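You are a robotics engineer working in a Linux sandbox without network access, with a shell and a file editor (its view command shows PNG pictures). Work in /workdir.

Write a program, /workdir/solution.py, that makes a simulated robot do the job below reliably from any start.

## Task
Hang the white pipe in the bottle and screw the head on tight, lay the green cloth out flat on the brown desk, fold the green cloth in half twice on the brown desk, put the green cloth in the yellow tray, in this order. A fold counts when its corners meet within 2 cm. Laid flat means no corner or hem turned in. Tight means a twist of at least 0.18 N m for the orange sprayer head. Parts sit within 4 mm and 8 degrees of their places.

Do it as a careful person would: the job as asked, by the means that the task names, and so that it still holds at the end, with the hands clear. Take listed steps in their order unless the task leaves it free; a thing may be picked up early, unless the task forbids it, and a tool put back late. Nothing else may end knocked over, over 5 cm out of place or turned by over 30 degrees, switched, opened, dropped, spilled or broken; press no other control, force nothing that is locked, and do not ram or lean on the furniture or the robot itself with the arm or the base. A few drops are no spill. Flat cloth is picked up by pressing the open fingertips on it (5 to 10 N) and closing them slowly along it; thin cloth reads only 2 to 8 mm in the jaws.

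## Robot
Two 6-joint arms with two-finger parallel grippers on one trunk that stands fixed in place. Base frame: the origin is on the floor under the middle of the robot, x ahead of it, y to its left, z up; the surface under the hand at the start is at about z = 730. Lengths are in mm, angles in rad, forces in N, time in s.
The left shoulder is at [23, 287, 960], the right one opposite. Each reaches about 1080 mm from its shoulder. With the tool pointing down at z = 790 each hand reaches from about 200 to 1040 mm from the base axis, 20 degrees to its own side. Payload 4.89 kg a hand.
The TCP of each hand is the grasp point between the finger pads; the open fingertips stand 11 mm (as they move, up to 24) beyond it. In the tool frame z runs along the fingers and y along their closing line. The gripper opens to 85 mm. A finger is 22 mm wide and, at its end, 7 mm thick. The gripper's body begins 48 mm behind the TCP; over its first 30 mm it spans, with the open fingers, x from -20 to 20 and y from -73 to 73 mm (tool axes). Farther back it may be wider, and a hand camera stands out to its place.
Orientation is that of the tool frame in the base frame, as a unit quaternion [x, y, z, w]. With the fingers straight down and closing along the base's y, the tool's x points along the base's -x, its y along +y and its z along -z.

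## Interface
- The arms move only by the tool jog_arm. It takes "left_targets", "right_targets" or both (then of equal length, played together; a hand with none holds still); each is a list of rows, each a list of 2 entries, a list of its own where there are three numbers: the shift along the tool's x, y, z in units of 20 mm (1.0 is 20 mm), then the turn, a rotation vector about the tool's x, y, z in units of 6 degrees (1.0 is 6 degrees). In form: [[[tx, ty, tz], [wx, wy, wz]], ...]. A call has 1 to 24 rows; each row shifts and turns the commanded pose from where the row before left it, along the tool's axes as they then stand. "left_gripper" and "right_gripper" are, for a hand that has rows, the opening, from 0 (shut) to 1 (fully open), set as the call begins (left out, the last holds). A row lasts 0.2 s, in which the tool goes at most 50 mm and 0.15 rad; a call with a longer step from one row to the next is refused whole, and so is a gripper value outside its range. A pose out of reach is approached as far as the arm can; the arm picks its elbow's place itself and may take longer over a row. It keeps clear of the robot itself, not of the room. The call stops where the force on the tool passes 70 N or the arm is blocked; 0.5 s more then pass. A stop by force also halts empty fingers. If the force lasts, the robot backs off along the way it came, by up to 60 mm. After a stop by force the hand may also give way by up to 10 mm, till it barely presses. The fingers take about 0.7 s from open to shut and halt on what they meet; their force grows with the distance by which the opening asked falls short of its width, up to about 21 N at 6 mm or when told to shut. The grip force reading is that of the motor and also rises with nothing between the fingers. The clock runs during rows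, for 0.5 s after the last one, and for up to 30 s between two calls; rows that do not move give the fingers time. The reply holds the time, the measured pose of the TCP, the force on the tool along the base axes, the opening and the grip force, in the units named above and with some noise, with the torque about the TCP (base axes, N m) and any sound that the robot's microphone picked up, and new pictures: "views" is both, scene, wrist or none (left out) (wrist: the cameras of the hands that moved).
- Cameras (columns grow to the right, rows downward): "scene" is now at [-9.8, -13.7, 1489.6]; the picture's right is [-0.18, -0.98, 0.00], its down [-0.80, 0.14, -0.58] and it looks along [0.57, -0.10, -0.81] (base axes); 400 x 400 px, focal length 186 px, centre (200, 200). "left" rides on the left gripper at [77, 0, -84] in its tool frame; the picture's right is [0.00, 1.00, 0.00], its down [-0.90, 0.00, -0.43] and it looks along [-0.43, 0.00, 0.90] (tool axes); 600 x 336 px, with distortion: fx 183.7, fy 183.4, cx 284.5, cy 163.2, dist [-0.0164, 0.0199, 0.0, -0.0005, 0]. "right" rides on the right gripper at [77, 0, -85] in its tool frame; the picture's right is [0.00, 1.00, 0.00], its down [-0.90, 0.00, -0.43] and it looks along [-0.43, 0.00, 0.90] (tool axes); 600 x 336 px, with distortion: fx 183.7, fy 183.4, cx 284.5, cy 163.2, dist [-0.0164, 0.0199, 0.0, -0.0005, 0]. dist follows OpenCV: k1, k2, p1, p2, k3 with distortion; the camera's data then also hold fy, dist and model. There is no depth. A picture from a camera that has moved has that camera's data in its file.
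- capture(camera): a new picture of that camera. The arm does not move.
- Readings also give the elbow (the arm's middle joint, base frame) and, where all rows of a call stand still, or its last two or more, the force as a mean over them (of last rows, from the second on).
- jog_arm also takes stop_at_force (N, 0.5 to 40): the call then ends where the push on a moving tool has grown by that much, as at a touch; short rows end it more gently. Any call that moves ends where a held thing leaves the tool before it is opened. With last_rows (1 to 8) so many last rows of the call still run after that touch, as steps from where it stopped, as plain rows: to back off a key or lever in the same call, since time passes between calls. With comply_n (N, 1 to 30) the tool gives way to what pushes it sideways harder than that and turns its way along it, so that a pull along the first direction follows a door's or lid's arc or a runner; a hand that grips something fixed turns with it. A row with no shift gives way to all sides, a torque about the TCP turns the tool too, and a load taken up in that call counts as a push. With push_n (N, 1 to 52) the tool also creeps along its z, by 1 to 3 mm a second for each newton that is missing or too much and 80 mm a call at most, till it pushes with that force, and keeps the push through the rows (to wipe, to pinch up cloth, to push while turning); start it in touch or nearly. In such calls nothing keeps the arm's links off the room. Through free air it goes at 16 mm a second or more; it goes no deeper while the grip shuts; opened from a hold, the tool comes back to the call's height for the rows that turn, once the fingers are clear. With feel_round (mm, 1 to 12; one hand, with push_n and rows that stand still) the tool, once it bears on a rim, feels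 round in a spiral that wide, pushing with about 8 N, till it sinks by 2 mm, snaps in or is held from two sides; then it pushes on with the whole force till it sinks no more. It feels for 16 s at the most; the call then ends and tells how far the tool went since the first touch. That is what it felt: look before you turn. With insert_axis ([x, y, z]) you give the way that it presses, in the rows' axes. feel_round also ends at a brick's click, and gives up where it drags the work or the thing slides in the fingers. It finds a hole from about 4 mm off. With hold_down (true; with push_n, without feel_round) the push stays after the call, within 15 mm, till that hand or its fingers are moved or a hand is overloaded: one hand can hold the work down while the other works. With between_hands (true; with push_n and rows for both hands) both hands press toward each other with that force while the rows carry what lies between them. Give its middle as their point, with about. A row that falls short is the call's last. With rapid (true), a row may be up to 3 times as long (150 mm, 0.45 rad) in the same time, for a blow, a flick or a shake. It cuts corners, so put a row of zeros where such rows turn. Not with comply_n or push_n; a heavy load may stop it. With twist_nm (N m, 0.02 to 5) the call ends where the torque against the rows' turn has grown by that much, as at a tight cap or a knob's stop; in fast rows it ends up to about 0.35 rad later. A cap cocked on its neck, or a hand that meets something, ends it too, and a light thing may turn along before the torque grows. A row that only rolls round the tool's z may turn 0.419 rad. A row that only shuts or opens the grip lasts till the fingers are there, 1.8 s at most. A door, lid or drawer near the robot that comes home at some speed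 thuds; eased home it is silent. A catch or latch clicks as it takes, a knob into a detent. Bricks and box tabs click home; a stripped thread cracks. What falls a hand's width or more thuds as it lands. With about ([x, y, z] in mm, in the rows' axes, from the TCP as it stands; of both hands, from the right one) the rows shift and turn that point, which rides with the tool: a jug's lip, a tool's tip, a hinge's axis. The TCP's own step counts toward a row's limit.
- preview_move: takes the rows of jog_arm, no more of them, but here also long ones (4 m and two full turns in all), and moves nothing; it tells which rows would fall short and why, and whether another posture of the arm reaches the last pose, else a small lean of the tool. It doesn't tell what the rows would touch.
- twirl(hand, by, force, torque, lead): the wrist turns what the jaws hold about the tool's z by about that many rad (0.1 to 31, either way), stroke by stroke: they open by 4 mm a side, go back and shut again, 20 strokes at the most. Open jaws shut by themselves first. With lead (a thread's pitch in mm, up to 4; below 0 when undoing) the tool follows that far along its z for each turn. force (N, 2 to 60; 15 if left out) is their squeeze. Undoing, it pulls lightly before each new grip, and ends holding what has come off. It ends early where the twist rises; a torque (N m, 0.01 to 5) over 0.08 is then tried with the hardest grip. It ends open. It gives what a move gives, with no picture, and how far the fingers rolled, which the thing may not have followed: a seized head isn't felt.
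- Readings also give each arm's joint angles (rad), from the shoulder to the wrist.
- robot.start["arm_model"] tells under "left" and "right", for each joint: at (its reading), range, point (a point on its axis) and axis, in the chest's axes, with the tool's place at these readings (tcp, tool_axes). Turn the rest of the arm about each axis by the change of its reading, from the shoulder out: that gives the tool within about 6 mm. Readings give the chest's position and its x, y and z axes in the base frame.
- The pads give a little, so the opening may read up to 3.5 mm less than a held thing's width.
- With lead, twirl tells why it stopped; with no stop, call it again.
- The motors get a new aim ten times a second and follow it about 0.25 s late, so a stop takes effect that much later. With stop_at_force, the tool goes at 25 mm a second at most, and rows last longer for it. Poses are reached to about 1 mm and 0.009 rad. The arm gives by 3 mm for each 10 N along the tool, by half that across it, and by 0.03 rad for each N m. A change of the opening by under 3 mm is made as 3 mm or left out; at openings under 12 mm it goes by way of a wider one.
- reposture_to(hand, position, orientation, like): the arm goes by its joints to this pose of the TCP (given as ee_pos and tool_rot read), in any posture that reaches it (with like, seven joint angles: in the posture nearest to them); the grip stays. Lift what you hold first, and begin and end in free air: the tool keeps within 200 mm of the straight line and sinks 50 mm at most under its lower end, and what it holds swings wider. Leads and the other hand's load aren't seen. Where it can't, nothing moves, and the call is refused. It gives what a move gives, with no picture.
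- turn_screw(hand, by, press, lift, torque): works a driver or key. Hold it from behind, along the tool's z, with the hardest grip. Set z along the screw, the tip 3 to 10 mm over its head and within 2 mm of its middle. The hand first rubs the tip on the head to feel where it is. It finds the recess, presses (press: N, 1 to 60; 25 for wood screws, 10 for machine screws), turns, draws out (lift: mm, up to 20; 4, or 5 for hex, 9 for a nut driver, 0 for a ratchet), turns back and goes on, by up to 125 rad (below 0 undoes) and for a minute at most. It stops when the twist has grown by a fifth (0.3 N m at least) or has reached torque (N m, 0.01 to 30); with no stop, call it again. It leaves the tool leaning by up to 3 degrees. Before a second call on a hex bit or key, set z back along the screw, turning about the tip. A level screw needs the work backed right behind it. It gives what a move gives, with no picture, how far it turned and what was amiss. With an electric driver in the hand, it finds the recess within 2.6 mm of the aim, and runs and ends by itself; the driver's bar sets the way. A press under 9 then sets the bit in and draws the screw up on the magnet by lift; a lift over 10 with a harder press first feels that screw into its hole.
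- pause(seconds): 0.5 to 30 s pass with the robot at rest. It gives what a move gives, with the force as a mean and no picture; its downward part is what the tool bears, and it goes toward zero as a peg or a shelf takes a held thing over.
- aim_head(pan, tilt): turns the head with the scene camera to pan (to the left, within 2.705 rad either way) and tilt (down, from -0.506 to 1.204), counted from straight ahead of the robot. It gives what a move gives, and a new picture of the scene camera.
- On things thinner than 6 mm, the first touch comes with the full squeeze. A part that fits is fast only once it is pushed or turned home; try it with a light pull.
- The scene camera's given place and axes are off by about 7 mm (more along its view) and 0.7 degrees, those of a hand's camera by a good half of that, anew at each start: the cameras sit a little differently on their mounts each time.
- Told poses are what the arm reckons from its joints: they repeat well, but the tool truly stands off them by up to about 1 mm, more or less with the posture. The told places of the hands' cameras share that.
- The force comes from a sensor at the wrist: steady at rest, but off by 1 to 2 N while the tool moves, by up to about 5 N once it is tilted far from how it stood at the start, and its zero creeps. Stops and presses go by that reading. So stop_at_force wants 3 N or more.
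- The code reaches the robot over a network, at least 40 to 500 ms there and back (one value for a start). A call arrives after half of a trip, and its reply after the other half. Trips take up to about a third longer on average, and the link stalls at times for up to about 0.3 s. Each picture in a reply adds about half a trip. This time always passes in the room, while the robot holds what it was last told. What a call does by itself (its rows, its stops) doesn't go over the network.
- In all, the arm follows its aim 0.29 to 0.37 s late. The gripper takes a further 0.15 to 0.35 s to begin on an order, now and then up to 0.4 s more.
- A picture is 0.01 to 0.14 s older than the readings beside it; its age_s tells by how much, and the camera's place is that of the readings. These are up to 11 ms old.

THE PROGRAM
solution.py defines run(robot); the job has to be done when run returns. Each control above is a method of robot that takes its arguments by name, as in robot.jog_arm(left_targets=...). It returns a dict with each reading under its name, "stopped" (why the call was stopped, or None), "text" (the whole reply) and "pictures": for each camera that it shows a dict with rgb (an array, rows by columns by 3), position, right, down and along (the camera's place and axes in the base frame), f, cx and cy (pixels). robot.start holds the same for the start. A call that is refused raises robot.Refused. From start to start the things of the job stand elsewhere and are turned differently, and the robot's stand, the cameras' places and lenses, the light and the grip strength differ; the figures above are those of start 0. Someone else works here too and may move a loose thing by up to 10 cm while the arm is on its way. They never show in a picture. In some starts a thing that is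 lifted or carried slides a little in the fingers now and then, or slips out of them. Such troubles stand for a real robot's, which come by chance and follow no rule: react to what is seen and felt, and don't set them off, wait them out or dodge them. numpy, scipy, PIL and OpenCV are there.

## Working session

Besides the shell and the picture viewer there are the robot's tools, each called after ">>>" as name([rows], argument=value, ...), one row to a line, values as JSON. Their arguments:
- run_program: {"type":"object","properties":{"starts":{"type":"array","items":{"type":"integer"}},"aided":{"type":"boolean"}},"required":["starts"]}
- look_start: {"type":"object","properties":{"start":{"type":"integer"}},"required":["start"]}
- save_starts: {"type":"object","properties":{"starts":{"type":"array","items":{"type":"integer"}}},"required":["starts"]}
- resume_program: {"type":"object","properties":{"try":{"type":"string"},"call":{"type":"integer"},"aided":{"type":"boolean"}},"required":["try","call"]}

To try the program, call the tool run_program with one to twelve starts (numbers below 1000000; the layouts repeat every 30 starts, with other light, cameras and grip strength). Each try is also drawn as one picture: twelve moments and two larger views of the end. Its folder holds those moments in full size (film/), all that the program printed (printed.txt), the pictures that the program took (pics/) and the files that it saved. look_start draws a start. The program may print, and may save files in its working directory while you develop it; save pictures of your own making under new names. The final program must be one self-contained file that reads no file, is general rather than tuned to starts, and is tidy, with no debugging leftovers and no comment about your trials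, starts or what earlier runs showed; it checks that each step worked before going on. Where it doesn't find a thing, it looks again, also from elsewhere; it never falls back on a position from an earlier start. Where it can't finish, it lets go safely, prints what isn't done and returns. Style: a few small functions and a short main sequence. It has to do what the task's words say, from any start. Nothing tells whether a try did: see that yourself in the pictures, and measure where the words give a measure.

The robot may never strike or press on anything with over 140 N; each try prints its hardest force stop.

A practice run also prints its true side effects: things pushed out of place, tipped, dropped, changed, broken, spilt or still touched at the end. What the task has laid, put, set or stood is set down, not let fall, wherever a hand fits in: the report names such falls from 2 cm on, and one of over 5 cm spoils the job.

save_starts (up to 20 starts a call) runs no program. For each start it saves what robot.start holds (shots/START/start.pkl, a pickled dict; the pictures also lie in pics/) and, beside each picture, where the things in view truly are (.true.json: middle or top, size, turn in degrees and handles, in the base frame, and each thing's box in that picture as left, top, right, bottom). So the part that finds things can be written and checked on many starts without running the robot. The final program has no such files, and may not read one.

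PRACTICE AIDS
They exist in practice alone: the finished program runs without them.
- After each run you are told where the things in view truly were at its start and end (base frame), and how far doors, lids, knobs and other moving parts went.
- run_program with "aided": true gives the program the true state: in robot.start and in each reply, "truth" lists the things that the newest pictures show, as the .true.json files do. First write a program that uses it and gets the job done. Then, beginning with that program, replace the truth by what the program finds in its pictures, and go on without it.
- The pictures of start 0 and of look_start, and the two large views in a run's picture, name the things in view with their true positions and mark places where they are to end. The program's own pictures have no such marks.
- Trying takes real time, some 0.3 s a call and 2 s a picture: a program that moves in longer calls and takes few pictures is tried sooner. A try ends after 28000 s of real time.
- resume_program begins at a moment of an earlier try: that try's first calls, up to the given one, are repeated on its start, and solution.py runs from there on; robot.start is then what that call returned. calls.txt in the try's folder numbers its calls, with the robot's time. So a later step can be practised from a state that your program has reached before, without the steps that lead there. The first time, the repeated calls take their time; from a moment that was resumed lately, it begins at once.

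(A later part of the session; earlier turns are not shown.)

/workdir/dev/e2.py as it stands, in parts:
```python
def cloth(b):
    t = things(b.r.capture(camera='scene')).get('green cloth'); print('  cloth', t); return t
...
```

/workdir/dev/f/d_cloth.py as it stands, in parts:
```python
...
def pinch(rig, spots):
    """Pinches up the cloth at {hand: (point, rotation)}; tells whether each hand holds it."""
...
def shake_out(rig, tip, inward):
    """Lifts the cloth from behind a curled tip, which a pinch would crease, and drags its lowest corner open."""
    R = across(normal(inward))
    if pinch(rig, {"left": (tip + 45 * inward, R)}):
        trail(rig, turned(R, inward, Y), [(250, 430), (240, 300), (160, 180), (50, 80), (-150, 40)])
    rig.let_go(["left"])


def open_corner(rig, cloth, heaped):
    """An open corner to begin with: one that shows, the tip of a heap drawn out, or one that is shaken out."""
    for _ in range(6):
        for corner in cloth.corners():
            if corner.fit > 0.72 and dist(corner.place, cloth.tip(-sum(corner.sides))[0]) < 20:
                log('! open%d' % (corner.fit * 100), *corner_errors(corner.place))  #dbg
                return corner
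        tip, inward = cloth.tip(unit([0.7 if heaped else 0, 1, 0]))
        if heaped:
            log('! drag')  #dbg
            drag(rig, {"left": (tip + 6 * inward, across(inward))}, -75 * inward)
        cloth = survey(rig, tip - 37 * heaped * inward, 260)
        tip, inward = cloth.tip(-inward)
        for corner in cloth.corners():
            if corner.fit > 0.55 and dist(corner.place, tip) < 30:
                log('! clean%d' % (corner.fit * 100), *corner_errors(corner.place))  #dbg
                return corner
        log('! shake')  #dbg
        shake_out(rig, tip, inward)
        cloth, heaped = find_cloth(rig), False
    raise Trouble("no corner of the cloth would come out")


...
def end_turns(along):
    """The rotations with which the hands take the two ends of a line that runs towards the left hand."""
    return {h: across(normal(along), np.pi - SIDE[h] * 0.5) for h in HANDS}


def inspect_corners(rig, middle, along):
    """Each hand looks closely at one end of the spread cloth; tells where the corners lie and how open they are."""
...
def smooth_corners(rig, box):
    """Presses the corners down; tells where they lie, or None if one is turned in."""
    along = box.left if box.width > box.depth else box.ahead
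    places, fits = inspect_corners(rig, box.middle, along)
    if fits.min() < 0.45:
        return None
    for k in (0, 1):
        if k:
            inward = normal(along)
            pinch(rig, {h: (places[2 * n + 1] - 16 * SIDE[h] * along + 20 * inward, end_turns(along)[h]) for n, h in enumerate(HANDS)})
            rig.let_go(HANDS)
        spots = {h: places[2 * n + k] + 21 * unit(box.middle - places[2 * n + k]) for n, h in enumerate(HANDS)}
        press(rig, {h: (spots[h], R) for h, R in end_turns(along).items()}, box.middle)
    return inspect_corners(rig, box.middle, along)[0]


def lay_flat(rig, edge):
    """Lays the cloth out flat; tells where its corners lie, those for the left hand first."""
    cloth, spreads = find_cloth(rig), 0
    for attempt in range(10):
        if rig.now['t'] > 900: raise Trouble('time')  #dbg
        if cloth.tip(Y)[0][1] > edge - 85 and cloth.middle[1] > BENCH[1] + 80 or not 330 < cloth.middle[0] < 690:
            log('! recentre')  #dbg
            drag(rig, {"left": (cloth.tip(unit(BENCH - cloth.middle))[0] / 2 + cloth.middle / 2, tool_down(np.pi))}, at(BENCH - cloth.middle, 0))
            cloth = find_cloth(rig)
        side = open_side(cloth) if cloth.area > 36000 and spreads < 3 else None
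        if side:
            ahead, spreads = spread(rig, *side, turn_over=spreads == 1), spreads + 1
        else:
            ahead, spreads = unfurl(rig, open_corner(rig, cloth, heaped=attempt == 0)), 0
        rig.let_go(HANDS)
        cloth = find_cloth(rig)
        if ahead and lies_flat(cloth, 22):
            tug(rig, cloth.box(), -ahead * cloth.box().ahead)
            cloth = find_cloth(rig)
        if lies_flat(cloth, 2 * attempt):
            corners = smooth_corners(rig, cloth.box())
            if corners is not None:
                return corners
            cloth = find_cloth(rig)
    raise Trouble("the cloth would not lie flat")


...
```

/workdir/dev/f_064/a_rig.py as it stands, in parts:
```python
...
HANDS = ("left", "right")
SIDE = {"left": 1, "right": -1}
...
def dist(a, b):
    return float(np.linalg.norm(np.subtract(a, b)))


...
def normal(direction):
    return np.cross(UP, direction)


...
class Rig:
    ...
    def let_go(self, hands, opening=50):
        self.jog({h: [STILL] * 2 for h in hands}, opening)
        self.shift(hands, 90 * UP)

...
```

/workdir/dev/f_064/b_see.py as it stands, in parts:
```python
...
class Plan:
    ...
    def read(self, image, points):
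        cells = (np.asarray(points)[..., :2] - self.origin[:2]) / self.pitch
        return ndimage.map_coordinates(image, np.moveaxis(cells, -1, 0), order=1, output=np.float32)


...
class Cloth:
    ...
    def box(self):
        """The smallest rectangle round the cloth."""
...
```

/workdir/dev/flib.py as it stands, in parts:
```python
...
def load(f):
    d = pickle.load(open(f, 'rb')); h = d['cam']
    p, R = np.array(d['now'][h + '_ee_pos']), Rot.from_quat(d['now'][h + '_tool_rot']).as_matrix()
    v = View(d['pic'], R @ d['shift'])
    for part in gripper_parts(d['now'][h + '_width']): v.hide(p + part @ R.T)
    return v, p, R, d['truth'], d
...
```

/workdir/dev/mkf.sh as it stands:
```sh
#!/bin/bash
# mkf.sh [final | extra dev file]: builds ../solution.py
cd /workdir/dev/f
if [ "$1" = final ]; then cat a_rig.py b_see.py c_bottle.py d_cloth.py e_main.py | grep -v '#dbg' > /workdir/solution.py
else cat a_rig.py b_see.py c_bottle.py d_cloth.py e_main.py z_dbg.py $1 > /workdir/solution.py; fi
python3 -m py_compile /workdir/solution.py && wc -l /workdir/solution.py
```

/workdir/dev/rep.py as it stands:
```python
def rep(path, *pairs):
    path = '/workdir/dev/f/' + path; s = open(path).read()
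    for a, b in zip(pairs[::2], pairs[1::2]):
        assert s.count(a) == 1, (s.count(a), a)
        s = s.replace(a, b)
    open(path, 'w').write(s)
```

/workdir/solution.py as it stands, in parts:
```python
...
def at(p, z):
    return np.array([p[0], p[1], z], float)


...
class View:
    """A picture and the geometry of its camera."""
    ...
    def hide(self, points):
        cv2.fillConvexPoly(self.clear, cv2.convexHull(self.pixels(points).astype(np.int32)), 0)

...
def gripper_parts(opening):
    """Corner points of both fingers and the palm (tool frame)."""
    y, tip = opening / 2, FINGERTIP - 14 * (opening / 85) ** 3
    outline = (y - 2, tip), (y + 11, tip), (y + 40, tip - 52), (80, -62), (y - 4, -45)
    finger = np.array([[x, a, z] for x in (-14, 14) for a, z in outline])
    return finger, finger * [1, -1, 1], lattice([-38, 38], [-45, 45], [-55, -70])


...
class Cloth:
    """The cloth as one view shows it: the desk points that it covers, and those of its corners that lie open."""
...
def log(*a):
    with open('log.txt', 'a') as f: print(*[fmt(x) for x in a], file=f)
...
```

```bash
cd /workdir/dev; cat f/a_rig.py f/b_see.py
```

```text
"""Puts the spray bottle together, then lays the cloth flat, folds it twice and puts it in the tray."""
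from collections import namedtuple
from itertools import combinations

import cv2
import numpy as np
from scipy import ndimage
from scipy.spatial.transform import Rotation as Rot

X, Y, UP = np.eye(3)
HANDS = ("left", "right")
SIDE = {"left": 1, "right": -1}
STILL = [[0, 0, 0], [0, 0, 0]]
CAMERA_AT = np.array([77.0, 0.0, -84.5])
CAMERA_PITCH = 0.444
FINGERTIP = 25.0
DESK = 730.0
TOUCH = DESK + FINGERTIP


class Trouble(Exception):
    """A step that could not be done."""


# ---- Geometry

def unit(v):
    v = np.asarray(v, float)
    return v / max(np.linalg.norm(v), 1e-9)


def dist(a, b):
    return float(np.linalg.norm(np.subtract(a, b)))


def way(angle):
    return np.array([np.cos(angle), np.sin(angle), 0.0])


def bearing(v):
    return float(np.arctan2(v[1], v[0]))


def normal(direction):
    return np.cross(UP, direction)


def wrap(angle):
    return (angle + np.pi) % (2 * np.pi) - np.pi


def at(p, z):
    return np.array([p[0], p[1], z], float)


def turn(rotvec):
    return Rot.from_rotvec(rotvec).as_matrix()


def lattice(*axes):
    return np.stack(np.meshgrid(*axes, indexing="ij"), -1).reshape(-1, len(axes))


def tool_down(heading, lean=(0, 0, 0)):
    """Fingers down, camera towards `heading`; the wrist then leans over by the level vector `lean` (rad)."""
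    return turn(np.cross(UP, lean)) @ np.column_stack([way(heading), -way(heading + np.pi / 2), -UP])


def heading_and_lean(R):
    """The inverse of tool_down."""
    back = -R[:, 2]
    lean = unit(back * [1, 1, 0]) * np.arccos(np.clip(back[2], -1, 1))
    return bearing(turn(-np.cross(UP, lean)) @ R[:, 0]), lean


def across(direction, prefer=np.pi):
    """Fingers down, the jaws closing along a level direction, the camera near the heading `prefer`."""
    heading = bearing(direction) + np.pi / 2
    return tool_down(min((heading, heading + np.pi), key=lambda h: abs(wrap(h - prefer))))


def turned(R, was, becomes):
    return turn(UP * wrap(bearing(becomes) - bearing(was))) @ R


def tip_pose(tip, R):
    return tip - FINGERTIP * R[:, 2], R


def camera_pose(eye, heading, pitch=0.0):
    """The tool pose that puts its camera at `eye`, looking `pitch` away from straight down."""
    R = tool_down(heading, way(heading) * (pitch - CAMERA_PITCH))
    return np.asarray(eye, float) - R @ CAMERA_AT, R


# ---- Moving

BASE = {hand: np.array([60.0, 420.0 * SIDE[hand], 960.0]) for hand in HANDS}
PARK = {"left": (np.array([430, 480, 1100]), tool_down(np.pi)), "right": (np.array([400, -140, 1100]), tool_down(np.pi))}
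Posture = namedtuple("Posture", "stretch bend roll")


def posture(hand, p, R):
    """How far the arm stretches for a tool pose, and its last two joint angles."""
    wrist = p - 242 * R[:, 2] - BASE[hand]
    sideways = normal(way(bearing(wrist) + SIDE[hand] * np.arcsin(min(134 / np.hypot(*wrist[:2]), 1))))
    link = unit(np.cross(R[:, 2], sideways))
    return Posture(dist(wrist + 127 * SIDE[hand] * sideways, 100 * link), np.arccos(np.clip(R[:, 2] @ sideways, -1, 1)),
                   np.arctan2(np.cross(-link, R[:, 0]) @ R[:, 2], -link @ R[:, 0]))


def reachable(hand, p, R):
    stretch, bend, roll = posture(hand, p, R)
    return 230 < stretch < 800 and 0.3 < bend < np.pi - 0.3 and abs(roll) < 2.95


def rolled(hand, p, R, lowest=-2.97, highest=2.97):
    """R turned about the fingers until the wrist's roll lies between two angles."""
    roll = posture(hand, p, R).roll
    return R @ turn(UP * (np.clip(roll, lowest, highest) - roll))


def glide(hand, start, end, n):
    """n poses from start to end, rolling the way that keeps the wrist inside its range."""
    (p0, R0), (p1, R1) = start, end
    (h0, lean0), (h1, lean1) = heading_and_lean(R0), heading_and_lean(R1)
    roll = posture(hand, p0, R0).roll - posture(hand, p1, R1).roll
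    h1 = h0 + roll + wrap(h1 - h0 - roll)
    return [(p0 + (p1 - p0) * s, tool_down(h0 + (h1 - h0) * s, lean0 + (lean1 - lean0) * s))
            for s in np.arange(1, n + 1) / n]


def to_rows(poses):
    return [[(R0.T @ (p1 - p0) / 20).tolist(), (Rot.from_matrix(R0.T @ R1).as_rotvec(degrees=True) / 6).tolist()]
            for (p0, R0), (p1, R1) in zip(poses, poses[1:])]


class Rig:
    """The robot with its newest readings, moved by poses in the base frame."""

    def __init__(self, robot):
        self.robot, self.now = robot, robot.start
        self.camera_shift = {h: camera_error(View(robot.start["pictures"][h]), *self.pose(h)) for h in HANDS}

    def pose(self, hand):
        return np.array(self.now[hand + "_ee_pos"]), Rot.from_quat(self.now[hand + "_tool_rot"]).as_matrix()

    def place(self, hand):
        return self.pose(hand)[0]

    def fingertips(self, hand):
        p, R = self.pose(hand)
        return p + FINGERTIP * R[:, 2]

    def width(self, hand):
        return self.now[hand + "_width"]

    def jog(self, rows, grip=None, **options):
        """Plays {hand: rows} with the jaws opened to `grip` mm; tells whether the rows ran to their end."""
        if grip is not None:
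            options.update({hand + "_gripper": grip / 85 for hand in rows})
        for first in range(0, max(map(len, rows.values())), 24):
            self.now = self.robot.jog_arm(**{h + "_targets": r[first:first + 24] for h, r in rows.items()}, **options)
            if any(word in (self.now["stopped"] or "") for word in ("limit", "blocked")):
                raise Trouble("an arm ran into something")
            if self.now["stopped"]:
                return False
        return True

    def travel(self, routes, step=40, **options):
        """Moves the hands together through {hand: [(position, rotation or None), ...]}, `step` mm a row."""
        poses = {hand: [self.pose(hand)] for hand in routes}
        for goals in zip(*routes.values()):
            legs, n = {}, 1
            for hand, (p, R) in zip(routes, goals):
                start = poses[hand][-1]
                legs[hand] = start, (np.asarray(p, float), rolled(hand, p, start[1] if R is None else R))
                shift, spin = 12 * np.linalg.norm(to_rows([start] + glide(hand, *legs[hand], 12)), axis=2).max(axis=0)
                n = max(n, int(np.ceil(max(shift * 20 / step, spin / 1.35))))
            for hand in routes:
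                poses[hand] += glide(hand, *legs[hand], n)
        return self.jog({hand: to_rows(poses[hand]) for hand in routes}, **options)

    def go(self, hand, p, R=None, **options):
        return self.travel({hand: [(p, R)]}, **options)

    def settle(self, hand, p, R, grip=None):
        """Goes to a pose and takes out what is left of the error."""
        self.go(hand, p, R, grip=grip)
        self.go(hand, p, R)

    def shift(self, hands, by, **options):
        return self.travel({h: [(self.place(h) + by, None)] for h in hands}, **options)

    def withdraw(self, hand, mm, **options):
        self.shift([hand], -mm * self.pose(hand)[1][:, 2], **options)

    def park(self, hand):
        if dist(self.place(hand), PARK[hand][0]) > 10:
            self.go(hand, *PARK[hand])

    def grip(self, hand, mm, rows=2):
        self.jog({hand: [STILL] * rows}, mm)
        return self.width(hand)

    def let_go(self, hands, opening=50):
        self.jog({h: [STILL] * 2 for h in hands}, opening)
        self.shift(hands, 90 * UP)

    def look(self, hand):
        p, R = self.pose(hand)
        view = View(self.robot.capture(camera=hand)["pictures"][hand], R @ self.camera_shift[hand])
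        for part in gripper_parts(self.width(hand)):
            view.hide(p + part @ R.T)
        return view

    def look_from(self, hand, eye, heading=np.pi, pitch=0.25):
        self.go(hand, *camera_pose(eye, heading, pitch), grip=85)
        return self.look(hand)


# ---- Seeing

class View:
    """A picture and the geometry of its camera."""

    def __init__(self, picture, shift=0.0):
        self.rgb = np.asarray(picture["rgb"])
        self.eye = np.array(picture["position"], float) + shift
        self.axes = np.array([picture["right"], picture["down"], picture["along"]], float)
        self.focal = np.array([picture["f"], picture.get("fy", picture["f"])])
        self.centre = np.array([picture["cx"], picture["cy"]])
        self.lens = np.array(picture.get("dist", np.zeros(5)), float)
        self.clear = np.ones(self.rgb.shape[:2], np.float32)

    def pixels(self, points):
        c = (np.asarray(points, float) - self.eye) @ self.axes.T
        depth = np.maximum(c[..., 2], 1e-3)
        x, y = c[..., 0] / depth, c[..., 1] / depth
        k1, k2, p1, p2, k3 = self.lens
        r2 = np.minimum(x * x + y * y, 5.0)
        gain = 1 + r2 * (k1 + r2 * (k2 + r2 * k3))
        x, y = x * gain + 2 * p1 * x * y + p2 * (r2 + 2 * x * x), y * gain + p1 * (r2 + 2 * y * y) + 2 * p2 * x * y
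        return np.stack([x, y], -1) * self.focal + self.centre

    def hide(self, points):
        cv2.fillConvexPoly(self.clear, cv2.convexHull(self.pixels(points).astype(np.int32)), 0)

    def sample(self, points, image):
        uv = np.clip(self.pixels(points), -1e4, 1e4).astype(np.float32)
        return cv2.remap(image, uv[..., 0], uv[..., 1], cv2.INTER_LINEAR)


class Plan:
    """A level square of the room as a view shows it from above; rows run along x, columns along y."""

    def __init__(self, view, centre, half, z, pitch):
        self.origin, self.pitch = at(centre, z) - [half, half, 0], pitch
        n = int(2 * half / pitch) + 1
        self.points = self.place(np.indices((n, n)).transpose(1, 2, 0))
        self.rgb = view.sample(self.points, view.rgb).astype(np.float32)
        self.seen = view.sample(self.points, view.clear) > 0.99

    def place(self, cells):
        cells = np.asarray(cells, float)
        return self.origin + np.concatenate([cells, 0 * cells[..., :1]], -1) * self.pitch

    def read(self, image, points):
        cells = (np.asarray(points)[..., :2] - self.origin[:2]) / self.pitch
        return ndimage.map_coordinates(image, np.moveaxis(cells, -1, 0), order=1, output=np.float32)


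def smooth(image, sigma):
    return cv2.GaussianBlur(np.asarray(image, np.float32), (0, 0), sigma)


def closed(mask, radius):
    disc = cv2.getStructuringElement(cv2.MORPH_ELLIPSE, (2 * radius + 1,) * 2)
    return cv2.morphologyEx(mask.astype(np.uint8), cv2.MORPH_CLOSE, disc)


def biggest(mask):
    labels, _ = ndimage.label(mask)
    return labels == 1 + np.argmax(np.bincount(labels.ravel(), minlength=2)[1:])


def tint(rgb, a, b):
    """How much one colour channel outweighs another."""
    rgb = np.asarray(rgb, np.float32) + 12
    return np.log(rgb[..., a] / rgb[..., b])


def climb(score, start, steps, rounds):
    """The parameters near `start` with the best score; `score` rates many rows of parameters at once."""
    best, steps = np.array(start, float), np.array(steps, float)
    for _ in range(rounds):
        trials = best + lattice(*[np.arange(-3, 4)] * len(best)) * steps
        scores = score(trials)
        best, steps = trials[np.argmax(scores)], steps / 2.5
    return best, float(scores.max())


def placed(shape, poses):
    """The flat points of `shape` moved by each of the poses (x, y, angle)."""
    c, s = np.cos(poses[:, 2:3]), np.sin(poses[:, 2:3])
    u, v = np.transpose(shape)
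    return np.stack([poses[:, :1] + c * u - s * v, poses[:, 1:2] + s * u + c * v], -1)


def gripper_parts(opening):
    """Corner points of both fingers and the palm (tool frame)."""
    y, tip = opening / 2, FINGERTIP - 14 * (opening / 85) ** 3
    outline = (y - 2, tip), (y + 11, tip), (y + 40, tip - 52), (80, -62), (y - 4, -45)
    finger = np.array([[x, a, z] for x in (-14, 14) for a, z in outline])
    return finger, finger * [1, -1, 1], lattice([-38, 38], [-45, 45], [-55, -70])


def pad_outline(margin):
    """Points along the edges of both open finger pads, `margin` outside them (tool frame)."""
    x, y, z = 11 + margin, 42.5 - margin, 7.5 + margin
    edges = [([x, 44, z], [x, 47.5, z]), ([9, y, z], [-9, y, z]), ([-x, y, 5], [-x, y, -19])]
    half = np.vstack([np.linspace(a, b, 10) for a, b in edges])
    return np.vstack([half, half * [1, -1, 1]])


def camera_error(view, p, R):
    """How far a hand's camera sits off its told place (tool frame), from where the open fingers show."""
    light = np.log(smooth(view.rgb.mean(2), 0.6) + 8)

    def contrast(shifts, margin=0.7, cap=2.0):
        outer, inner = (view.sample(p + (pad_outline(m) - shifts[:, None]) @ R.T, light) for m in (margin, -margin))
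        return np.minimum(outer - inner, cap).mean(1)

    trials = lattice(np.arange(-11, 12), np.arange(-11, 12), np.arange(-18, 19, 1.5))
    return climb(contrast, trials[np.argmax(contrast(trials, 1.2, 0.5))], [0.5, 0.5, 0.8], 4)[0]


# ---- Finding the tray and the parts

FLOOR, RIM, NECK = DESK + 4, DESK + 53, DESK + 154
TRAY = (270.0, 226.0)
Thing = namedtuple("Thing", "fit place heading")


def blobs(plan, image, size, count):
    """The places where an image is brightest against its surroundings."""
    image = smooth(image, size) - smooth(image, 3 * size)
    cells = np.argwhere((image == ndimage.maximum_filter(image, 7)) & plan.seen)
    return plan.place(cells[np.argsort(-image[tuple(cells.T)])[:count]])


def match(plan, image, seeds, edges, step):
    """Fits edges (u0, v0, u1, v1) and their mirror images, each brighter by `step` on its left, round a seed."""
    ends = np.array(edges + [(u1, -v1, u0, -v0) for u0, v0, u1, v1 in edges], float).reshape(-1, 2, 2)
    points = np.vstack([np.linspace(a, b, 8) for a, b in ends])
    left = np.repeat([unit(b - a)[::-1] * [-1, 1] for a, b in ends], 8, 0)

    def contrasts(poses, gaps=(2.5, -5), cap=step):
        inner, outer = (plan.read(image, placed(points + gap * left, poses)) for gap in gaps)
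        return np.clip((inner - outer) / cap, -1, 1).reshape(len(poses), len(ends), 8).mean(2)

    def fit(poses):
        each = contrasts(poses)
        return (each.mean(1) + each.min(1)) / 2

    trials = [lattice([x], [y], np.arange(0, 2 * np.pi, 0.025)) for x, y, _ in seeds]
    starts = np.array([poses[np.argmax(contrasts(poses).mean(1))] for poses in trials])
    starts = starts[np.argsort(-contrasts(starts).mean(1))[:8]]
    pose, best = max((climb(fit, start, [2, 2, 0.03], 2) for start in starts), key=lambda result: result[1])
    pose, _ = climb(lambda poses: contrasts(poses, (2, -2), 9 * step).mean(1), pose, [1, 1, 0.015], 3)
    return Thing(best, at(pose, DESK), pose[2])


def yellow_patch(plan):
    return plan.points[biggest(closed((smooth(tint(plan.rgb, 0, 2), 0.7) > 0.8) & plan.seen, 3))]


def find_tray(view, around):
    """The tray's middle and the way along its longer side."""
    plan = Plan(view, around, 340, RIM, 2.0)
    patch = yellow_patch(plan)
    if len(patch) < 500:
        return Thing(0, at(around, DESK), 0)
    seeds = at(cv2.minAreaRect(patch[:, :2].astype(np.float32))[0], DESK) + lattice(*[np.arange(-36, 37, 6)] * 2, [0])
    u, v = np.array(TRAY) / 2
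    edges = [(-u, v - 15, -u, 15 - v), (15 - u, -v, u - 15, -v), (u, 15 - v, u, v - 15)]
    return match(plan, np.clip(smooth(tint(plan.rgb, 0, 2), 0.7), 0.5, 1.1), seeds, edges, 0.2)


def find_pipe(view, around):
    """The pipe's flange and the way from there to its short end."""
    plan = Plan(view, around, 260, FLOOR + 10, 1.0)
    pale = smooth(tint(plan.rgb, 2, 0) + 0.5 * np.log(plan.rgb[..., 2] + 12), 0.8)
    edges = [(-135, -2.5, -80, -2.5), (-75, -2.5, -20, -2.5), (-7, -9, 2, -9), (6, -6, 12, -6), (15.5, -4, 15.5, 0)]
    fit, place, heading = match(plan, pale, blobs(plan, pale, 5, 60), edges, 0.8)
    parallax = 8 * (view.eye - place) @ way(heading) / (view.eye[2] - plan.origin[2])
    return Thing(fit, place + parallax * way(heading), heading)


def find_head(view, around):
    """The axis of the head's collar and the way its nozzle points."""
    plan = Plan(view, around, 230, FLOOR + 60, 1.0)
    r, g, b = np.moveaxis(smooth(plan.rgb, 0.7) + 10, -1, 0)
    red = np.clip((r - g - 0.48 * (r - b)) / r / 0.15, 0, 1)
    white = np.clip(1 - (g - b) / r / 0.5, 0, 1) * (1 - red) - red
    edges = [(-58, -9, -36, -9), (-32, -9, -12, -9), (-7, -4, -7, 0), (3, -6.5, -3, -6.5)]
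    nozzle = match(plan, white, blobs(plan, red, 4, 10), edges, 0.5)
    return nozzle._replace(place=nozzle.place - 42 * way(nozzle.heading))


def find_bottle(view, around):
    """The bottle's axis, from the pale ring under its neck."""
    plan = Plan(view, around, 230, NECK - 30, 1.0)
    light = np.log(smooth(plan.rgb[..., 2], 0.7) + 12)
    grey = np.clip(1 - abs(smooth(tint(plan.rgb, 0, 2), 1)) / 0.5, 0, 1) * plan.seen
    circle = np.array([way(a)[:2] for a in np.arange(0, 2 * np.pi, np.pi / 16)])

    def ring(places, inner=14.5, outer=19.5, cap=0.3):
        pale, dark, plain = (plan.read(image, places[:, None, :2] + radius * circle)
                             for image, radius in ((light, inner), (light, outer), (grey, inner)))
        return np.minimum((pale - dark) / cap, np.minimum(3 * plain, 1)).mean(1)

    trials = plan.points[::2, ::2].reshape(-1, 3)
    start = trials[np.argmax(ring(trials))]
    place, _ = climb(lambda places: ring(places, 15.5, 18.5, 0.6), start[:2], [0.8, 0.8], 2)
    return Thing(ring(start[None])[0], at(place, DESK), 0)


def pipe_direction(view, p, R, top, down):
    """The way that the held pipe points (tool frame), from a view of its side; None if it does not show."""
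    pale = smooth(tint(view.rgb, 2, 0) + np.log(view.rgb[..., 2] + 12.0), 0.6)
    poses = lattice(np.arange(-7, 7.5), [0], np.arctan2(down[2], down[0]) + np.arange(-0.5, 0.5, 0.008))
    poses[:, :2] = top[::2] + poses[:, :1] * [down[2], -down[0]]
    tube, left, right = (view.sample(p + placed(lattice(np.arange(40, 150, 4), [v]), poses) @ R.T[::2], pale)
                         for v in (0, 6, -6))
    ridge = np.clip(abs(2 * tube - left - right) - abs(left - right), 0, 0.3).mean(1)
    angle = poses[np.argmax(ridge), 2]
    log('! pd%d/%.1f' % (ridge.max() * 100, np.degrees(wrap(angle - np.arctan2(down[2], down[0])))))  #dbg
    return np.array([np.cos(angle), 0, np.sin(angle)]) if ridge.max() > 0.12 else None


# ---- Finding the cloth

SIDES = (276.0, 314.0)
Corner = namedtuple("Corner", "fit place sides")
Box = namedtuple("Box", "middle ahead left depth width")


def find_edge(view, around):
    """The y where the brown of the desk ends on the left; None if that does not show."""
    plan = Plan(view, around, 200, DESK, 1.0)
    brown = smooth(tint(plan.rgb, 0, 2), 1.5)
    step = (np.clip(brown[:, :-6] - brown[:, 6:], -0.3, 0.3) * (plan.seen[:, :-6] & plan.seen[:, 6:])).mean(0)
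    return plan.origin[1] + 3 + np.argmax(step) if step.max() > 0.04 else None


class Cloth:
    """The cloth as one view shows it: the desk points that it covers, and those of its corners that lie open."""

    def __init__(self, view, around):
        self.plan = plan = Plan(view, around, 330, DESK + 2, 2.0)
        rgb = smooth(plan.rgb, 0.5) + 4
        green, blue = np.log(rgb[..., 1] / rgb[..., 0]), np.log(rgb[..., 2] / rgb[..., 0])
        plain = plan.seen & (green < np.median(green[plan.seen]))
        green, blue = green - np.median(green[plain]), blue - np.median(blue[plain])
        green = (green - 0.6 * np.maximum(smooth(blue, 1), 0)) * plan.seen
        strong = smooth(green, 1.5) > 0.15
        if strong.sum() < 150:
            raise Trouble("lost sight of the cloth")
        self.green = green / np.percentile(green[strong], 80)
        self.mask = self.outline()
        self.points = plan.place(np.argwhere(self.mask))
        self.middle = self.points.mean(0)
        self.area = len(self.points) * plan.pitch ** 2
        self.hull = cv2.convexHull(self.points[:, :2].astype(np.float32))

    def outline(self):
        """The green patches near the largest one, and the pale band between them."""
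        labels, n = ndimage.label(closed(smooth(self.green, 0.7) > 0.3, 3))
        weight = ndimage.sum(self.green > 0.6, labels, np.arange(1, n + 1))
        near = np.unique(labels[ndimage.distance_transform_edt(labels != 1 + np.argmax(weight)) < 42])
        return closed(np.isin(labels, [k for k in near if k and weight[k - 1] > 15]), 36)

    def corner_fit(self, poses, mirror):
        """How well the plaid fits a corner at each pose, the angle being that of the short side."""
        inside = lattice(np.arange(2, 48, 3.0), np.arange(2, 50, 3.0))
        rim = np.array([p for a in range(-8, 45, 6) for b in (-5, -11) for p in ((a, b), (b, a))])
        u, v = inside.T
        plaid = 0.7 * np.cos(2 * np.pi * (u - 15.5) / 16.3) * (u > 6) - np.cos(2 * np.pi * (v - 1.5) / 13.5)
        cloth, desk = (self.plan.read(self.green, placed(s * [1, mirror], poses)) for s in (inside, rim))
        cloth -= cloth.mean(1, keepdims=True)
        likeness = cloth @ unit(plaid - plaid.mean()) / (np.linalg.norm(cloth, axis=1) + 1e-6)
        return likeness - 2 * np.maximum(desk - 0.1, 0).mean(1)

    def corners(self):
        """The open corners, best first, each with the ways along its short and its long side."""
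        found = []
        edge = max(cv2.findContours(self.mask, cv2.RETR_EXTERNAL, cv2.CHAIN_APPROX_NONE)[0], key=len)
        for point in self.plan.place(cv2.approxPolyDP(edge, 4, True)[:, 0, ::-1]):
            near = self.points[np.linalg.norm(self.points - point, axis=1) < 35]
            for mirror in (1, -1) if len(near) <= 420 else ():
                angle = bearing(near.mean(0) - point) - mirror * np.pi / 4
                trials = [*point[:2], angle] + lattice(*[np.arange(-12, 13, 3)] * 2, np.arange(-0.5, 0.55, 0.125))
                start = trials[np.argmax(self.corner_fit(trials, mirror))]
                pose, fit = climb(lambda poses: self.corner_fit(poses, mirror), start, [0.8, 0.8, 0.03], 1)
                corner = Corner(fit, at(pose, DESK), (way(pose[2]), way(pose[2] + mirror * np.pi / 2)))
                beside = corner.place + 15 * corner.sides[0] - 25 * corner.sides[1]
                if fit > 0.3 and cv2.pointPolygonTest(self.hull, tuple(beside[:2].tolist()), False) <= 0:
                    found.append(corner)
        found.sort(key=lambda corner: -corner.fit)
        return [c for k, c in enumerate(found) if all(dist(c.place, better.place) > 35 for better in found[:k])]

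    def tip(self, direction):
        """The outermost point of the cloth in a direction, and the way from there into the cloth."""
        reach = self.points @ direction
        tip = self.points[reach > reach.max() - 2].mean(0)
        return tip, unit(self.points[np.linalg.norm(self.points - tip, axis=1) < 45].mean(0) - tip)

    def corner_towards(self, direction):
        return self.tip(unit(direction))[0] + 6 * unit(direction)

    def box(self):
        """The smallest rectangle round the cloth."""
        centre, (depth, width), degrees = cv2.minAreaRect(self.hull)
        ahead = way(np.radians(degrees))
        if abs(ahead[0]) < abs(ahead[1]):
            ahead, depth, width = normal(ahead), width, depth
        ahead = ahead * np.sign(ahead[0])
        return Box(at(centre, DESK), ahead, normal(ahead), depth, width)

    def gap(self):
        """How far the cloth stays from a corner of its box, at worst."""
        return max(np.linalg.norm(self.points[:, :2] - p, axis=1).min() for p in cv2.boxPoints(cv2.minAreaRect(self.hull)))
```

```bash
cd /workdir/dev; cat f/c_bottle.py; cat f/x_cloth.py; cat s.py
```

```text
# ---- The tray

ABOVE = NECK + 100
STUB, BODY, LIP, BOTTLE = 10.8, 18.0, 14.5, 53.0


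def fly(rig, p, R, grip=None):
    """Takes the right hand to a pose over the tray without touching the bottle."""
    if rig.place("right")[2] < ABOVE - 5:
        rig.go("right", at(rig.place("right"), ABOVE))
    rig.travel({"right": [(at(p, max(p[2], ABOVE)), R), (p, R)]}, grip=grip)
    rig.go("right", p, R)


def sightings(rig, find, around, least):
    """Whatever `find` makes out near a point, from one viewpoint after another."""
    for offset in 2 * [(-40, 0), (-150, 70), (50, -70), (40, 130), (-130, -70), (110, 30)]:
        eye = at(np.clip(around[:2] + offset, [300, -320], [720, 300]), DESK + 360)
        fly(rig, *camera_pose(eye, np.pi, 0.25), grip=85)
        thing = find(rig.look("right"), around)
        tell(rig, find, thing)  #dbg
        if thing.fit > least:
            yield thing
    raise Trouble("could not get at the " + find.__name__.split("_")[1])


class Tray:
    """The tray, the bottle's neck in it, and the place where the tray belongs."""

    def __init__(self, rig):
        self.rig = rig
        self.place = self.heading = self.neck = self.home = None

    def find(self):
        rig, ahead = self.rig, at(640 * X, DESK)
        patch = yellow_patch(Plan(View(rig.robot.start["pictures"]["scene"]), ahead, 560, RIM, 5.0))
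        _, self.place, self.heading = next(sightings(rig, find_tray, patch.mean(0) if len(patch) else ahead, 0.5))
        self.neck = next(sightings(rig, find_bottle, self.place, 0.75)).place
        self.home = self.place

    def look(self, slid=0.0):
        """Finds the tray anew; where someone else has moved it to is where it belongs."""
        _, place, heading = next(sightings(self.rig, find_tray, self.place + slid, 0.5))
        if np.linalg.norm(slid) < 10 and dist(place, self.place) > 35:
            self.home = self.home + place - self.place
        spin = wrap(2 * (heading - self.heading)) / 2
        self.neck = place + turn(UP * spin) @ (self.neck - self.place)
        self.place, self.heading = place, heading

    def rim_grasp(self, by):
        """A place to take the rim that is clear of the bottle and in easy reach all the way."""
        def ease(grasp):
            p, R = grasp
            parts = np.array([[0, 40, -60], [0, -40, -60], [60, 0, -85]]) @ R.T
            clearance = min(dist(at(p + part, DESK), self.neck) for part in parts)
            in_reach = all(reachable("right", q, R) and q[1] > -450 for q in (p, p + by))
            return min(clearance, 150) + 0.2 * p[1] - 0.1 * p[0] + 999 * in_reach

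        sides = [(way(self.heading + k * np.pi / 2), TRAY[k % 2] / 2 - 5) for k in range(4)]
        return max(((at(self.place + half * out + s * normal(out), RIM + 7), tool_down(bearing(out) + side))
                    for out, half in sides for s in (-40, 0, 40) for side in (np.pi / 2, -np.pi / 2)), key=ease)

    def slide(self, goal=None):
        """Slides the tray by its rim to a goal, or back to where it belongs."""
        rig = self.rig
        for _ in range(6):
            by = at(self.home if goal is None else goal, DESK) - self.place
            if np.linalg.norm(by) < 20:
                return
            p, R = self.rim_grasp(by)
            fly(rig, p + 45 * UP, R, 44)
            if rig.go("right", p, R, step=8, stop_at_force=5) and abs(rig.grip("right", 0, 3) - LIP) < 4:
                rig.go("right", p + by, R, step=10)
            log('! rim', rig.width('right'), by[:2].round())  #dbg
            slid = at(rig.place("right") - p, 0)
            rig.let_go(["right"], 40)
            self.look(slid)
        raise Trouble("the tray would not slide")


# ---- The bottle

POINTING = -2.9


def holds(rig, width):
    return abs(rig.width("right") - width) < 2.5


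def look_down(rig, neck, R):
    """The bottle as the right camera sees it from straight above its last known place."""
    fly(rig, at(neck - R @ CAMERA_AT, ABOVE), R)
    bottle = find_bottle(rig.look("right"), neck)  #dbg
    tell(rig, find_bottle, bottle); return bottle  #dbg
    return find_bottle(rig.look("right"), neck)


def find_neck(rig, neck):
    """The bottle's axis, as the mean of looks from two opposite sides."""
    seen = []
    for heading in 4 * [1.0, 1.0 + np.pi]:
        bottle = look_down(rig, neck, tool_down(heading))
        seen = seen[-1:] + [bottle.place] if bottle.fit > 0.75 and dist(bottle.place, neck) < 15 else []
        if len(seen) == 2 and dist(*seen) < 10:
            return np.mean(seen, 0)
        neck = bottle.place if bottle.fit > 0.6 else neck
    raise Trouble("lost sight of the bottle")


def check_neck(rig, neck, R):
    """The bottle's axis, found anew if it has been moved."""
    return neck if dist(look_down(rig, neck, R).place, neck) < 6 else find_neck(rig, neck)


def pipe_grasp(pipe):
    out = way(pipe.heading)
    R = tool_down(pipe.heading, 0.2 * out)
    p = at(pipe.place + 15.6 * out - 13 * R[:, 2], FLOOR + 27.5)
    return p, rolled("right", p, R, -2.95, 2.95)


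def head_grasp(head):
    p = at(head.place, FLOOR + 57)
    return p, min((tool_down(head.heading + a) for a in (0, np.pi)), key=lambda R: abs(posture("right", p, R).roll))


def pick(rig, find, least, grasp, width, around):
    """Picks up the pipe or the head; tells how it lay and where the hand took it."""
    for thing in sightings(rig, find, around, least):
        p, R = grasp(thing)
        fly(rig, p - 80 * R[:, 2], R, 60)
        close = find(rig.look("right"), thing.place)
        tell(rig, find, close)  #dbg
        unmoved = dist(close.place, thing.place) < 9 and abs(wrap(close.heading - thing.heading)) < 0.2
        if not (unmoved if close.fit > least - 0.1 else thing.fit > 0.9):
            continue
        rig.settle("right", p - 40 * R[:, 2], R, width + 20)
        rig.go("right", p, R, step=5, stop_at_force=4)
        if dist(rig.place("right"), p) < 5 and abs(rig.grip("right", 0, 3) - width) < 2.5:
            rig.go("right", at(p, ABOVE), step=30)
            if holds(rig, width):
                return thing, p, R
        log('! missed', rig.width('right'))  #dbg
        rig.grip("right", width + 20)


def put_back(rig, p, R, width):
    """Sets what the hand may still hold down where it was taken."""
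    if rig.width("right") > 3:
        fly(rig, p + 40 * UP, R)
        rig.go("right", p, R, step=4, stop_at_force=4)
        rig.grip("right", width + 20)


def stand_up(rig, neck, top, down):
    """Holds the pipe upright over the neck, as the left camera confirms; tells the hand's rotation, or None."""
    leaning = tool_down(POINTING, -1.3 * way(POINTING))
    rig.go("right", at(neck, NECK + 190), tool_down(POINTING))
    for _ in range(3):
        R = turn(np.cross(leaning @ down, -UP)) @ leaning
        rig.settle("right", at(neck, NECK + 172) - R @ top, R)
        view = rig.look_from("left", at(neck + 280 * Y, 1150), np.pi / 2, 0.95)
        seen = pipe_direction(view, *rig.pose("right"), top, down)
        if seen is None or dist(seen, down) < 0.022:
            break
        down = seen
    rig.park("left")
    return None if seen is None else R


def lower_pipe(rig, neck, top, R):
    """Lowers the pipe into the bottle and lets go if its flange comes to rest on the neck; tells whether it did."""
    seated = (rig.go("right", at(neck, NECK + 42) - R @ top, R, step=5, stop_at_force=3)
              and not rig.go("right", at(neck, NECK + 6) - R @ top, R, step=2, stop_at_force=4)
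              and (rig.place("right") + R @ top)[2] < NECK + 27)
    log('! seat', (rig.place("right") + R @ top)[2] - NECK, seated)  #dbg
    if seated:
        rig.grip("right", 35)
    rig.go("right", at(rig.place("right"), NECK + (100 if seated else 190)), step=15)
    return seated


def hang_pipe(rig, tray):
    for _ in range(5):
        tray.neck = find_neck(rig, tray.neck)
        pipe, p, R = pick(rig, find_pipe, 0.72, pipe_grasp, STUB, tray.place)
        top = R.T @ (at(pipe.place + 12 * way(pipe.heading), FLOOR + 12.5) - p) * [1, 0, 1]
        down = unit(R.T @ (-way(pipe.heading) - 0.07 * UP) * [1, 0, 1])
        tray.neck = check_neck(rig, tray.neck, tool_down(POINTING))
        upright = stand_up(rig, tray.neck, top, down) if holds(rig, STUB) else None
        if upright is not None and lower_pipe(rig, tray.neck, top, upright):
            return
        put_back(rig, p, R, STUB)
    raise Trouble("the pipe would not go into the bottle")


def hold_bottle(rig, neck):
    toward = way(bearing(neck - BASE["left"]) - 0.15)
    R = tool_down(bearing(-toward), -toward)
    p = at(neck, FLOOR + 84) - 8 * R[:, 2]
    rig.go("left", p - 130 * R[:, 2] + 40 * UP, R, grip=85)
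    rig.settle("left", p - 70 * R[:, 2], R)
    rig.go("left", p, R, step=8, stop_at_force=6)
    return abs(rig.grip("left", 0, 3) - BOTTLE) < 4


def leave_bottle(rig):
    if rig.place("left")[2] < ABOVE:
        rig.grip("left", 85)
        rig.withdraw("left", 120)
        rig.park("left")


def head_height(rig):
    return rig.place("right")[2] - NECK


def set_head_on(rig, neck, R):
    """Lowers the held head onto the neck and steadies the bottle; tells whether the head reached the thread."""
    rig.settle("right", at(neck, NECK + 88), R)
    touched = not rig.go("right", at(neck, NECK + 42), R, step=4, stop_at_force=5)
    log('! touch', head_height(rig))  #dbg
    if not (touched and holds(rig, BODY) and head_height(rig) < 65 and hold_bottle(rig, neck)):
        return False
    for _ in range(3):
        if head_height(rig) < 55.7:
            return head_height(rig) > 47
        sank = not rig.jog({"right": [STILL] * 3}, push_n=12, feel_round=5)
        log('! felt', head_height(rig), sank)  #dbg
        rig.go("right", at(neck, rig.place("right")[2] - 1))
        if sank:
            return head_height(rig) < 57
    return False


def twist(rig, angle, **options):
    n = int(np.ceil(angle / 0.2))
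    return rig.jog({"right": [[[0, 0, 0], [0, 0, np.degrees(angle / n) / 6]]] * n + [STILL] * 2}, push_n=8, **options)


def regrip(rig):
    """Takes the head again half a turn back."""
    rig.shift(["right"], 2 * UP)
    rig.grip("right", 50)
    p, R = rig.pose("right")
    rig.travel({"right": [(p + 40 * UP, R @ turn(-UP * a)) for a in (0, np.pi / 2, np.pi)]})
    rig.settle("right", at(p, NECK + 68), R @ turn(-UP * np.pi))
    rig.go("right", at(p, NECK + 49), step=5, stop_at_force=5)
    rig.grip("right", 0, 3)


def tighten(rig):
    """Turns the head until the twist rises, then in small steps until it is firm; tells whether it got there."""
    rig.jog({"right": [STILL] * 3}, push_n=12)
    idle, careful = rig.now["right_torque"][2], 0
    for _ in range(45):
        room = 2.92 - posture("right", *rig.pose("right")).roll
        if room < 0.1:
            regrip(rig)
        elif careful:
            twist(rig, 0.04)
            careful -= 1
            log('! T', rig.now["right_torque"][2] - idle)  #dbg
            if rig.now["right_torque"][2] - idle > 0.3:
                return True
        elif not twist(rig, min(room, 4.2), twist_nm=0.15):
            careful = 10
    return False


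def head_top(rig, neck):
    """How high the head's top stands over the neck, by touch."""
    rig.go("right", at(neck, NECK + 90), grip=0)
    rig.go("right", at(neck, NECK + 60), step=3, stop_at_force=4)
    height = head_height(rig) - FINGERTIP
    rig.go("right", at(neck, ABOVE))
    log('! top', height)  #dbg
    return height


def screw_head(rig, tray):
    for _ in range(6):
        tray.neck = find_neck(rig, tray.neck)
        _, p, R = pick(rig, find_head, 0.62, head_grasp, BODY, tray.place)
        wound = rolled("right", at(tray.neck, ABOVE), tool_down(np.pi), -2.85, -2.85)
        tray.neck = check_neck(rig, tray.neck, wound)
        if set_head_on(rig, tray.neck, wound):
            break
        rig.go("right", at(rig.place("right"), ABOVE + 10))
        leave_bottle(rig)
        put_back(rig, p, R, BODY)
    else:
        raise Trouble("the head would not go onto the neck")
    tight = tighten(rig)
    neck = at(rig.place("right"), DESK)
    rig.shift(["right"], 2 * UP)
    rig.let_go(["right"])
    down = head_top(rig, neck) < 51
    leave_bottle(rig)
    tray.look()
    tray.neck = neck
    if not (tight and down):
        raise Trouble("the head did not come tight")



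def run(robot):
    robot = Spy(robot); rig = Rig(robot); robot.rig = rig
    try:
        rig.park("left"); tray = Tray(rig); tray.find()
        tray.slide([np.clip(510 + (tray.place - tray.neck)[0], 485, 560), -275])
        log('! t%d\n! /' % rig.now['t'])
        edge = desk_edge(rig)
        corners = lay_flat(rig, edge); log('! t%d\n! |' % rig.now['t'])
        fold_across(rig, fold_lengthwise(rig, corners, edge), edge)
    except (Trouble, robot.Refused) as trouble: log('! TROUBLE', trouble)
    log('! t%d' % rig.now['t'])
_find = find_cloth
def find_cloth(rig):
    if rig.now['t'] > 520: _find(rig); raise Trouble('time')
    return _find(rig)
#!/usr/bin/env python3
"""s.py run [b|c|a] [starts]: the '!' lines per start (b: bottle part, c: cloth part, f: from the flat cloth on)"""
import sys,glob,re
mode = sys.argv[2] if len(sys.argv) > 2 else 'a'
for r in sorted(glob.glob(f'/workdir/runs/{sys.argv[1]}_start*'), key=lambda r: int(r.split('start')[1])):
    if len(sys.argv) > 3 and r.split('start')[1] not in sys.argv[3].split(','): continue
    out=[]; n=''
    for l in open(r+'/log.txt'):
        if l.startswith('#'): n=l.split()[0]
        if 'left the tool' in l: out.append('SLIP'+n)
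        if 'out of reach' in l or 'short' in l: out.append('REACH'+n)
        if 'blocked' in l or 'its limit' in l: out.append('HIT'+n)
        if 'would meet' in l: out.append('MEET'+n)
        if 'thud' in l: out.append('THUD'+n)
        if l.startswith('!'):
            t=l[1:].strip()
            out.append(t+n if t.split()[0] in ('|','AGAIN','TROUBLE','missed','/') else t)
    s=' '.join(out).replace('.00','')
    if mode=='b': s=re.split(r' /[# ]',s)[0]
    if mode=='c': s=re.split(r' /[# ]',s)[-1] if re.search(r' /[# ]',s) else ''
    if mode=='f': s=' '.join(re.findall(r'\|.*?(?:AGAIN.*?#\d+|$)',s))
    print(r.split('start')[1]+':',s)
```

```bash
cd /workdir/dev; cp -r f f_065; python3 - <<'EOF'
exec(open('/workdir/dev/rep.py').read())
rep('d_cloth.py',
'''        if k:
            inward = normal(along)
            pinch(rig, {h: (places[2 * n + 1] - 16 * SIDE[h] * along + 20 * inward, end_turns(along)[h]) for n, h in enumerate(HANDS)})
            rig.let_go(HANDS)
''', '',
'''    return inspect_corners(rig, box.middle, along)[0]
''', '''    places, fits = inspect_corners(rig, box.middle, along)
    return places if fits.min() > 0.45 else None
''',
'tip + 45 * inward, R)}):', 'tip + 70 * inward, R)}):',
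'if corner.fit > 0.55 and dist(corner.place, tip) < 30:', 'if corner.fit > (0.55 if heaped else 0.66) and dist(corner.place, tip) < 30:',
'heaped=attempt == 0)', 'heaped=attempt == 0 and cloth.area < 26000)')
EOF
grep -h "^! \[" /workdir/runs/065*/log.txt | head -5; for r in /workdir/runs/06[45]*; do grep -m1 -h "cloth \[\[" $r/log.txt | cut -c1-160; done | head -30; awk 'length>120 && !/#dbg/ {print FILENAME": "FNR": "length}' f/[a-e]_*.py
```

```text
! [263x310 g10 a90] o96
! [276x308 g10 a93] o100
! [139x129 g9] 87:6/-4 79:134/0 K7/1
! [291x273 g38 a84] o89
! [303x274 g40 a87] o92
      = bottle [401, -266, 809] y163 t0 pipe [552, -256, 741] y163 t86 head [446, -175, 764] y163 t0 tray [494, -237, 756] y163 t0 cloth [[590, 203, 732], [637,
      = bottle [558, -317, 809] y136 t0 pipe [698, -375, 741] y136 t86 head [639, -255, 764] y136 t0 tray [654, -332, 756] y136 t0 cloth [[627, 196, 731], [616,
      = bottle [617, -131, 809] y142 t0 pipe [762, -175, 741] y142 t86 head [690, -62, 764] y142 t0 tray [714, -137, 756] y142 t0 cloth [[749, 276, 732], [725, 
      = bottle [666, -435, 809] y-93 t0 pipe [618, -291, 741] y-93 t86 head [567, -415, 764] y-93 t0 tray [615, -352, 756] y-93 t0 cloth [[738, 220, 731], [760,
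      = bottle [610, -424, 809] y165 t0 pipe [761, -407, 741] y165 t86 head [651, -331, 764] y165 t0 tray [702, -391, 756] y165 t0 cloth [[633, 225, 731], [660,
      = bottle [441, -398, 809] y150 t0 pipe [590, -422, 741] y150 t86 head [504, -319, 764] y150 t0 tray [537, -390, 756] y150 t0 cloth [[689, 287, 731], [678,
      = bottle [555, -285, 809] y81 t0 pipe [586, -434, 741] y81 t86 head [651, -317, 764] y81 t0 tray [597, -373, 756] y81 t0 cloth [[671, 287, 731], [678, 211
      = bottle [813, -188, 809] y10 t0 pipe [682, -265, 741] y10 t86 head [814, -289, 764] y10 t0 cloth [[664, 322, 731], [677, 253, 740], [669, 350, 776], [697
      = bottle [771, -363, 809] y-34 t0 pipe [623, -328, 741] y-34 t86 head [702, -437, 764] y-34 t0 tray [674, -363, 756] y-34 t0 cloth [[699, 347, 740], [696,
      = bottle [649, -154, 809] y137 t0 pipe [789, -211, 741] y137 t86 head [728, -92, 764] y137 t0 tray [745, -169, 756] y137 t0 cloth [[675, 263, 750], [654, 
      = bottle [599, -270, 809] y2 t0 pipe [460, -330, 741] y2 t86 head [588, -370, 764] y2 t0 tray [521, -328, 756] y2 t0 cloth [[529, 237, 731], [565, 159, 74
      = bottle [531, -231, 809] y96 t0 pipe [600, -365, 741] y96 t86 head [633, -235, 764] y96 t0 tray [595, -304, 756] y96 t0 cloth [[667, 183, 735], [684, 107
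      = bottle [401, -266, 809] y163 t0 pipe [552, -256, 741] y163 t86 head [446, -175, 764] y163 t0 tray [494, -237, 756] y163 t0 cloth [[590, 203, 732], [637,
      = bottle [440, -398, 809] y150 t0 pipe [590, -422, 741] y150 t86 head [504, -319, 764] y150 t0 tray [537, -391, 756] y150 t0 cloth [[689, 287, 731], [678,
      = bottle [555, -285, 809] y81 t0 pipe [586, -434, 741] y81 t86 head [651, -317, 764] y81 t0 tray [597, -373, 756] y81 t0 cloth [[671, 287, 731], [678, 211
      = bottle [813, -188, 809] y10 t0 pipe [682, -265, 741] y10 t86 head [814, -289, 764] y10 t0 cloth [[664, 322, 731], [677, 253, 740], [669, 350, 776], [697
      = bottle [649, -154, 809] y137 t0 pipe [789, -211, 741] y137 t86 head [728, -92, 764] y137 t0 tray [745, -169, 756] y137 t0 cloth [[675, 263, 750], [654, 
      = bottle [531, -231, 809] y96 t0 pipe [600, -366, 741] y96 t86 head [632, -236, 764] y96 t0 tray [595, -305, 756] y96 t0 cloth [[667, 183, 735], [684, 106
      = bottle [401, -266, 809] y163 t0 pipe [552, -256, 741] y163 t86 head [446, -175, 764] y163 t0 tray [494, -237, 756] y163 t0 cloth [[590, 203, 732], [637,
      = bottle [441, -398, 809] y150 t0 pipe [590, -422, 741] y150 t86 head [504, -319, 764] y150 t0 tray [537, -390, 756] y150 t0 cloth [[689, 287, 731], [678,
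      = bottle [555, -285, 809] y81 t0 pipe [586, -434, 741] y81 t86 head [651, -317, 764] y81 t0 tray [597, -373, 756] y81 t0 cloth [[671, 287, 731], [678, 211
      = bottle [813, -188, 809] y10 t0 pipe [682, -265, 741] y10 t86 head [814, -289, 764] y10 t0 tray [743, -255, 756] y10 t0 cloth [[664, 322, 731], [677, 253
      = bottle [649, -154, 809] y137 t0 pipe [789, -211, 741] y137 t86 head [728, -92, 764] y137 t0 tray [745, -169, 756] y137 t0 cloth [[675, 263, 750], [654, 
      = bottle [531, -231, 809] y96 t0 pipe [600, -365, 741] y96 t86 head [633, -235, 764] y96 t0 tray [595, -304, 756] y96 t0 cloth [[667, 183, 735], [684, 107
f/a_rig.py: 99: 121
f/b_see.py: 312: 123
f/d_cloth.py: 185: 121
f/d_cloth.py: 195: 121
f/d_cloth.py: 219: 126
f/d_cloth.py: 285: 126
f/d_cloth.py: 311: 145
f/d_cloth.py: 370: 124
```

```bash
cd /workdir/dev; ./mkf.sh; cat > /tmp/a.py <<'EOF'
import sys,glob,re,pickle,numpy as np
sys.path.insert(0,'/workdir')
import solution as S
out=[]
for r in sorted(glob.glob('/workdir/runs/06[2-5]_start*')):
    L=open(r+'/log.txt').read()
    ms=re.findall(r'#(\d+) capture left survey<find_cloth<(?:find_cloth|lay_flat)',L)
    if not ms: continue
    a=[]
    for n in ms[:2]:
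        d=pickle.load(open(r+'/c%03d.pkl'%int(n),'rb'))
        p=np.array(d['now']['left_ee_pos']); R=S.Rot.from_quat(d['now']['left_tool_rot']).as_matrix()
        v=S.View(d['pic'],R@d['shift'])
        for part in S.gripper_parts(85): v.hide(p+part@R.T)
        try: a.append(int(S.Cloth(v,S.at(v.eye,730)+[60,0,0]).area/1000))
        except Exception as e: a.append(-1)
    out.append((int(r.split('start')[1])%30,a))
print(sorted(out))
EOF
python3 /tmp/a.py
```

```text
1493 /workdir/solution.py
[(2, [22, 23]), (2, [22, 23]), (2, [22, 24]), (2, [23, 24]), (3, [18, 19]), (3, [18, 19]), (4, [14, 16]), (6, [16, 17]), (8, [16, 19]), (8, [17, 19]), (9, [18, 19]), (10, [19, 20]), (10, [19, 20]), (10, [19, 20]), (10, [19, 20]), (11, [16, 18]), (12, [16, 17]), (12, [16, 17]), (12, [16, 17]), (12, [17, 17]), (14, [18, 18]), (14, [18, 19]), (14, [18, 19]), (14, [19, 19]), (15, [14, 18]), (15, [14, 18]), (18, [16, 16]), (18, [16, 16]), (18, [16, 16]), (18, [16, 16]), (22, [18, 19]), (24, [16, 16]), (28, [17, 18]), (28, [17, 18]), (28, [17, 18]), (28, [17, 19])]
```

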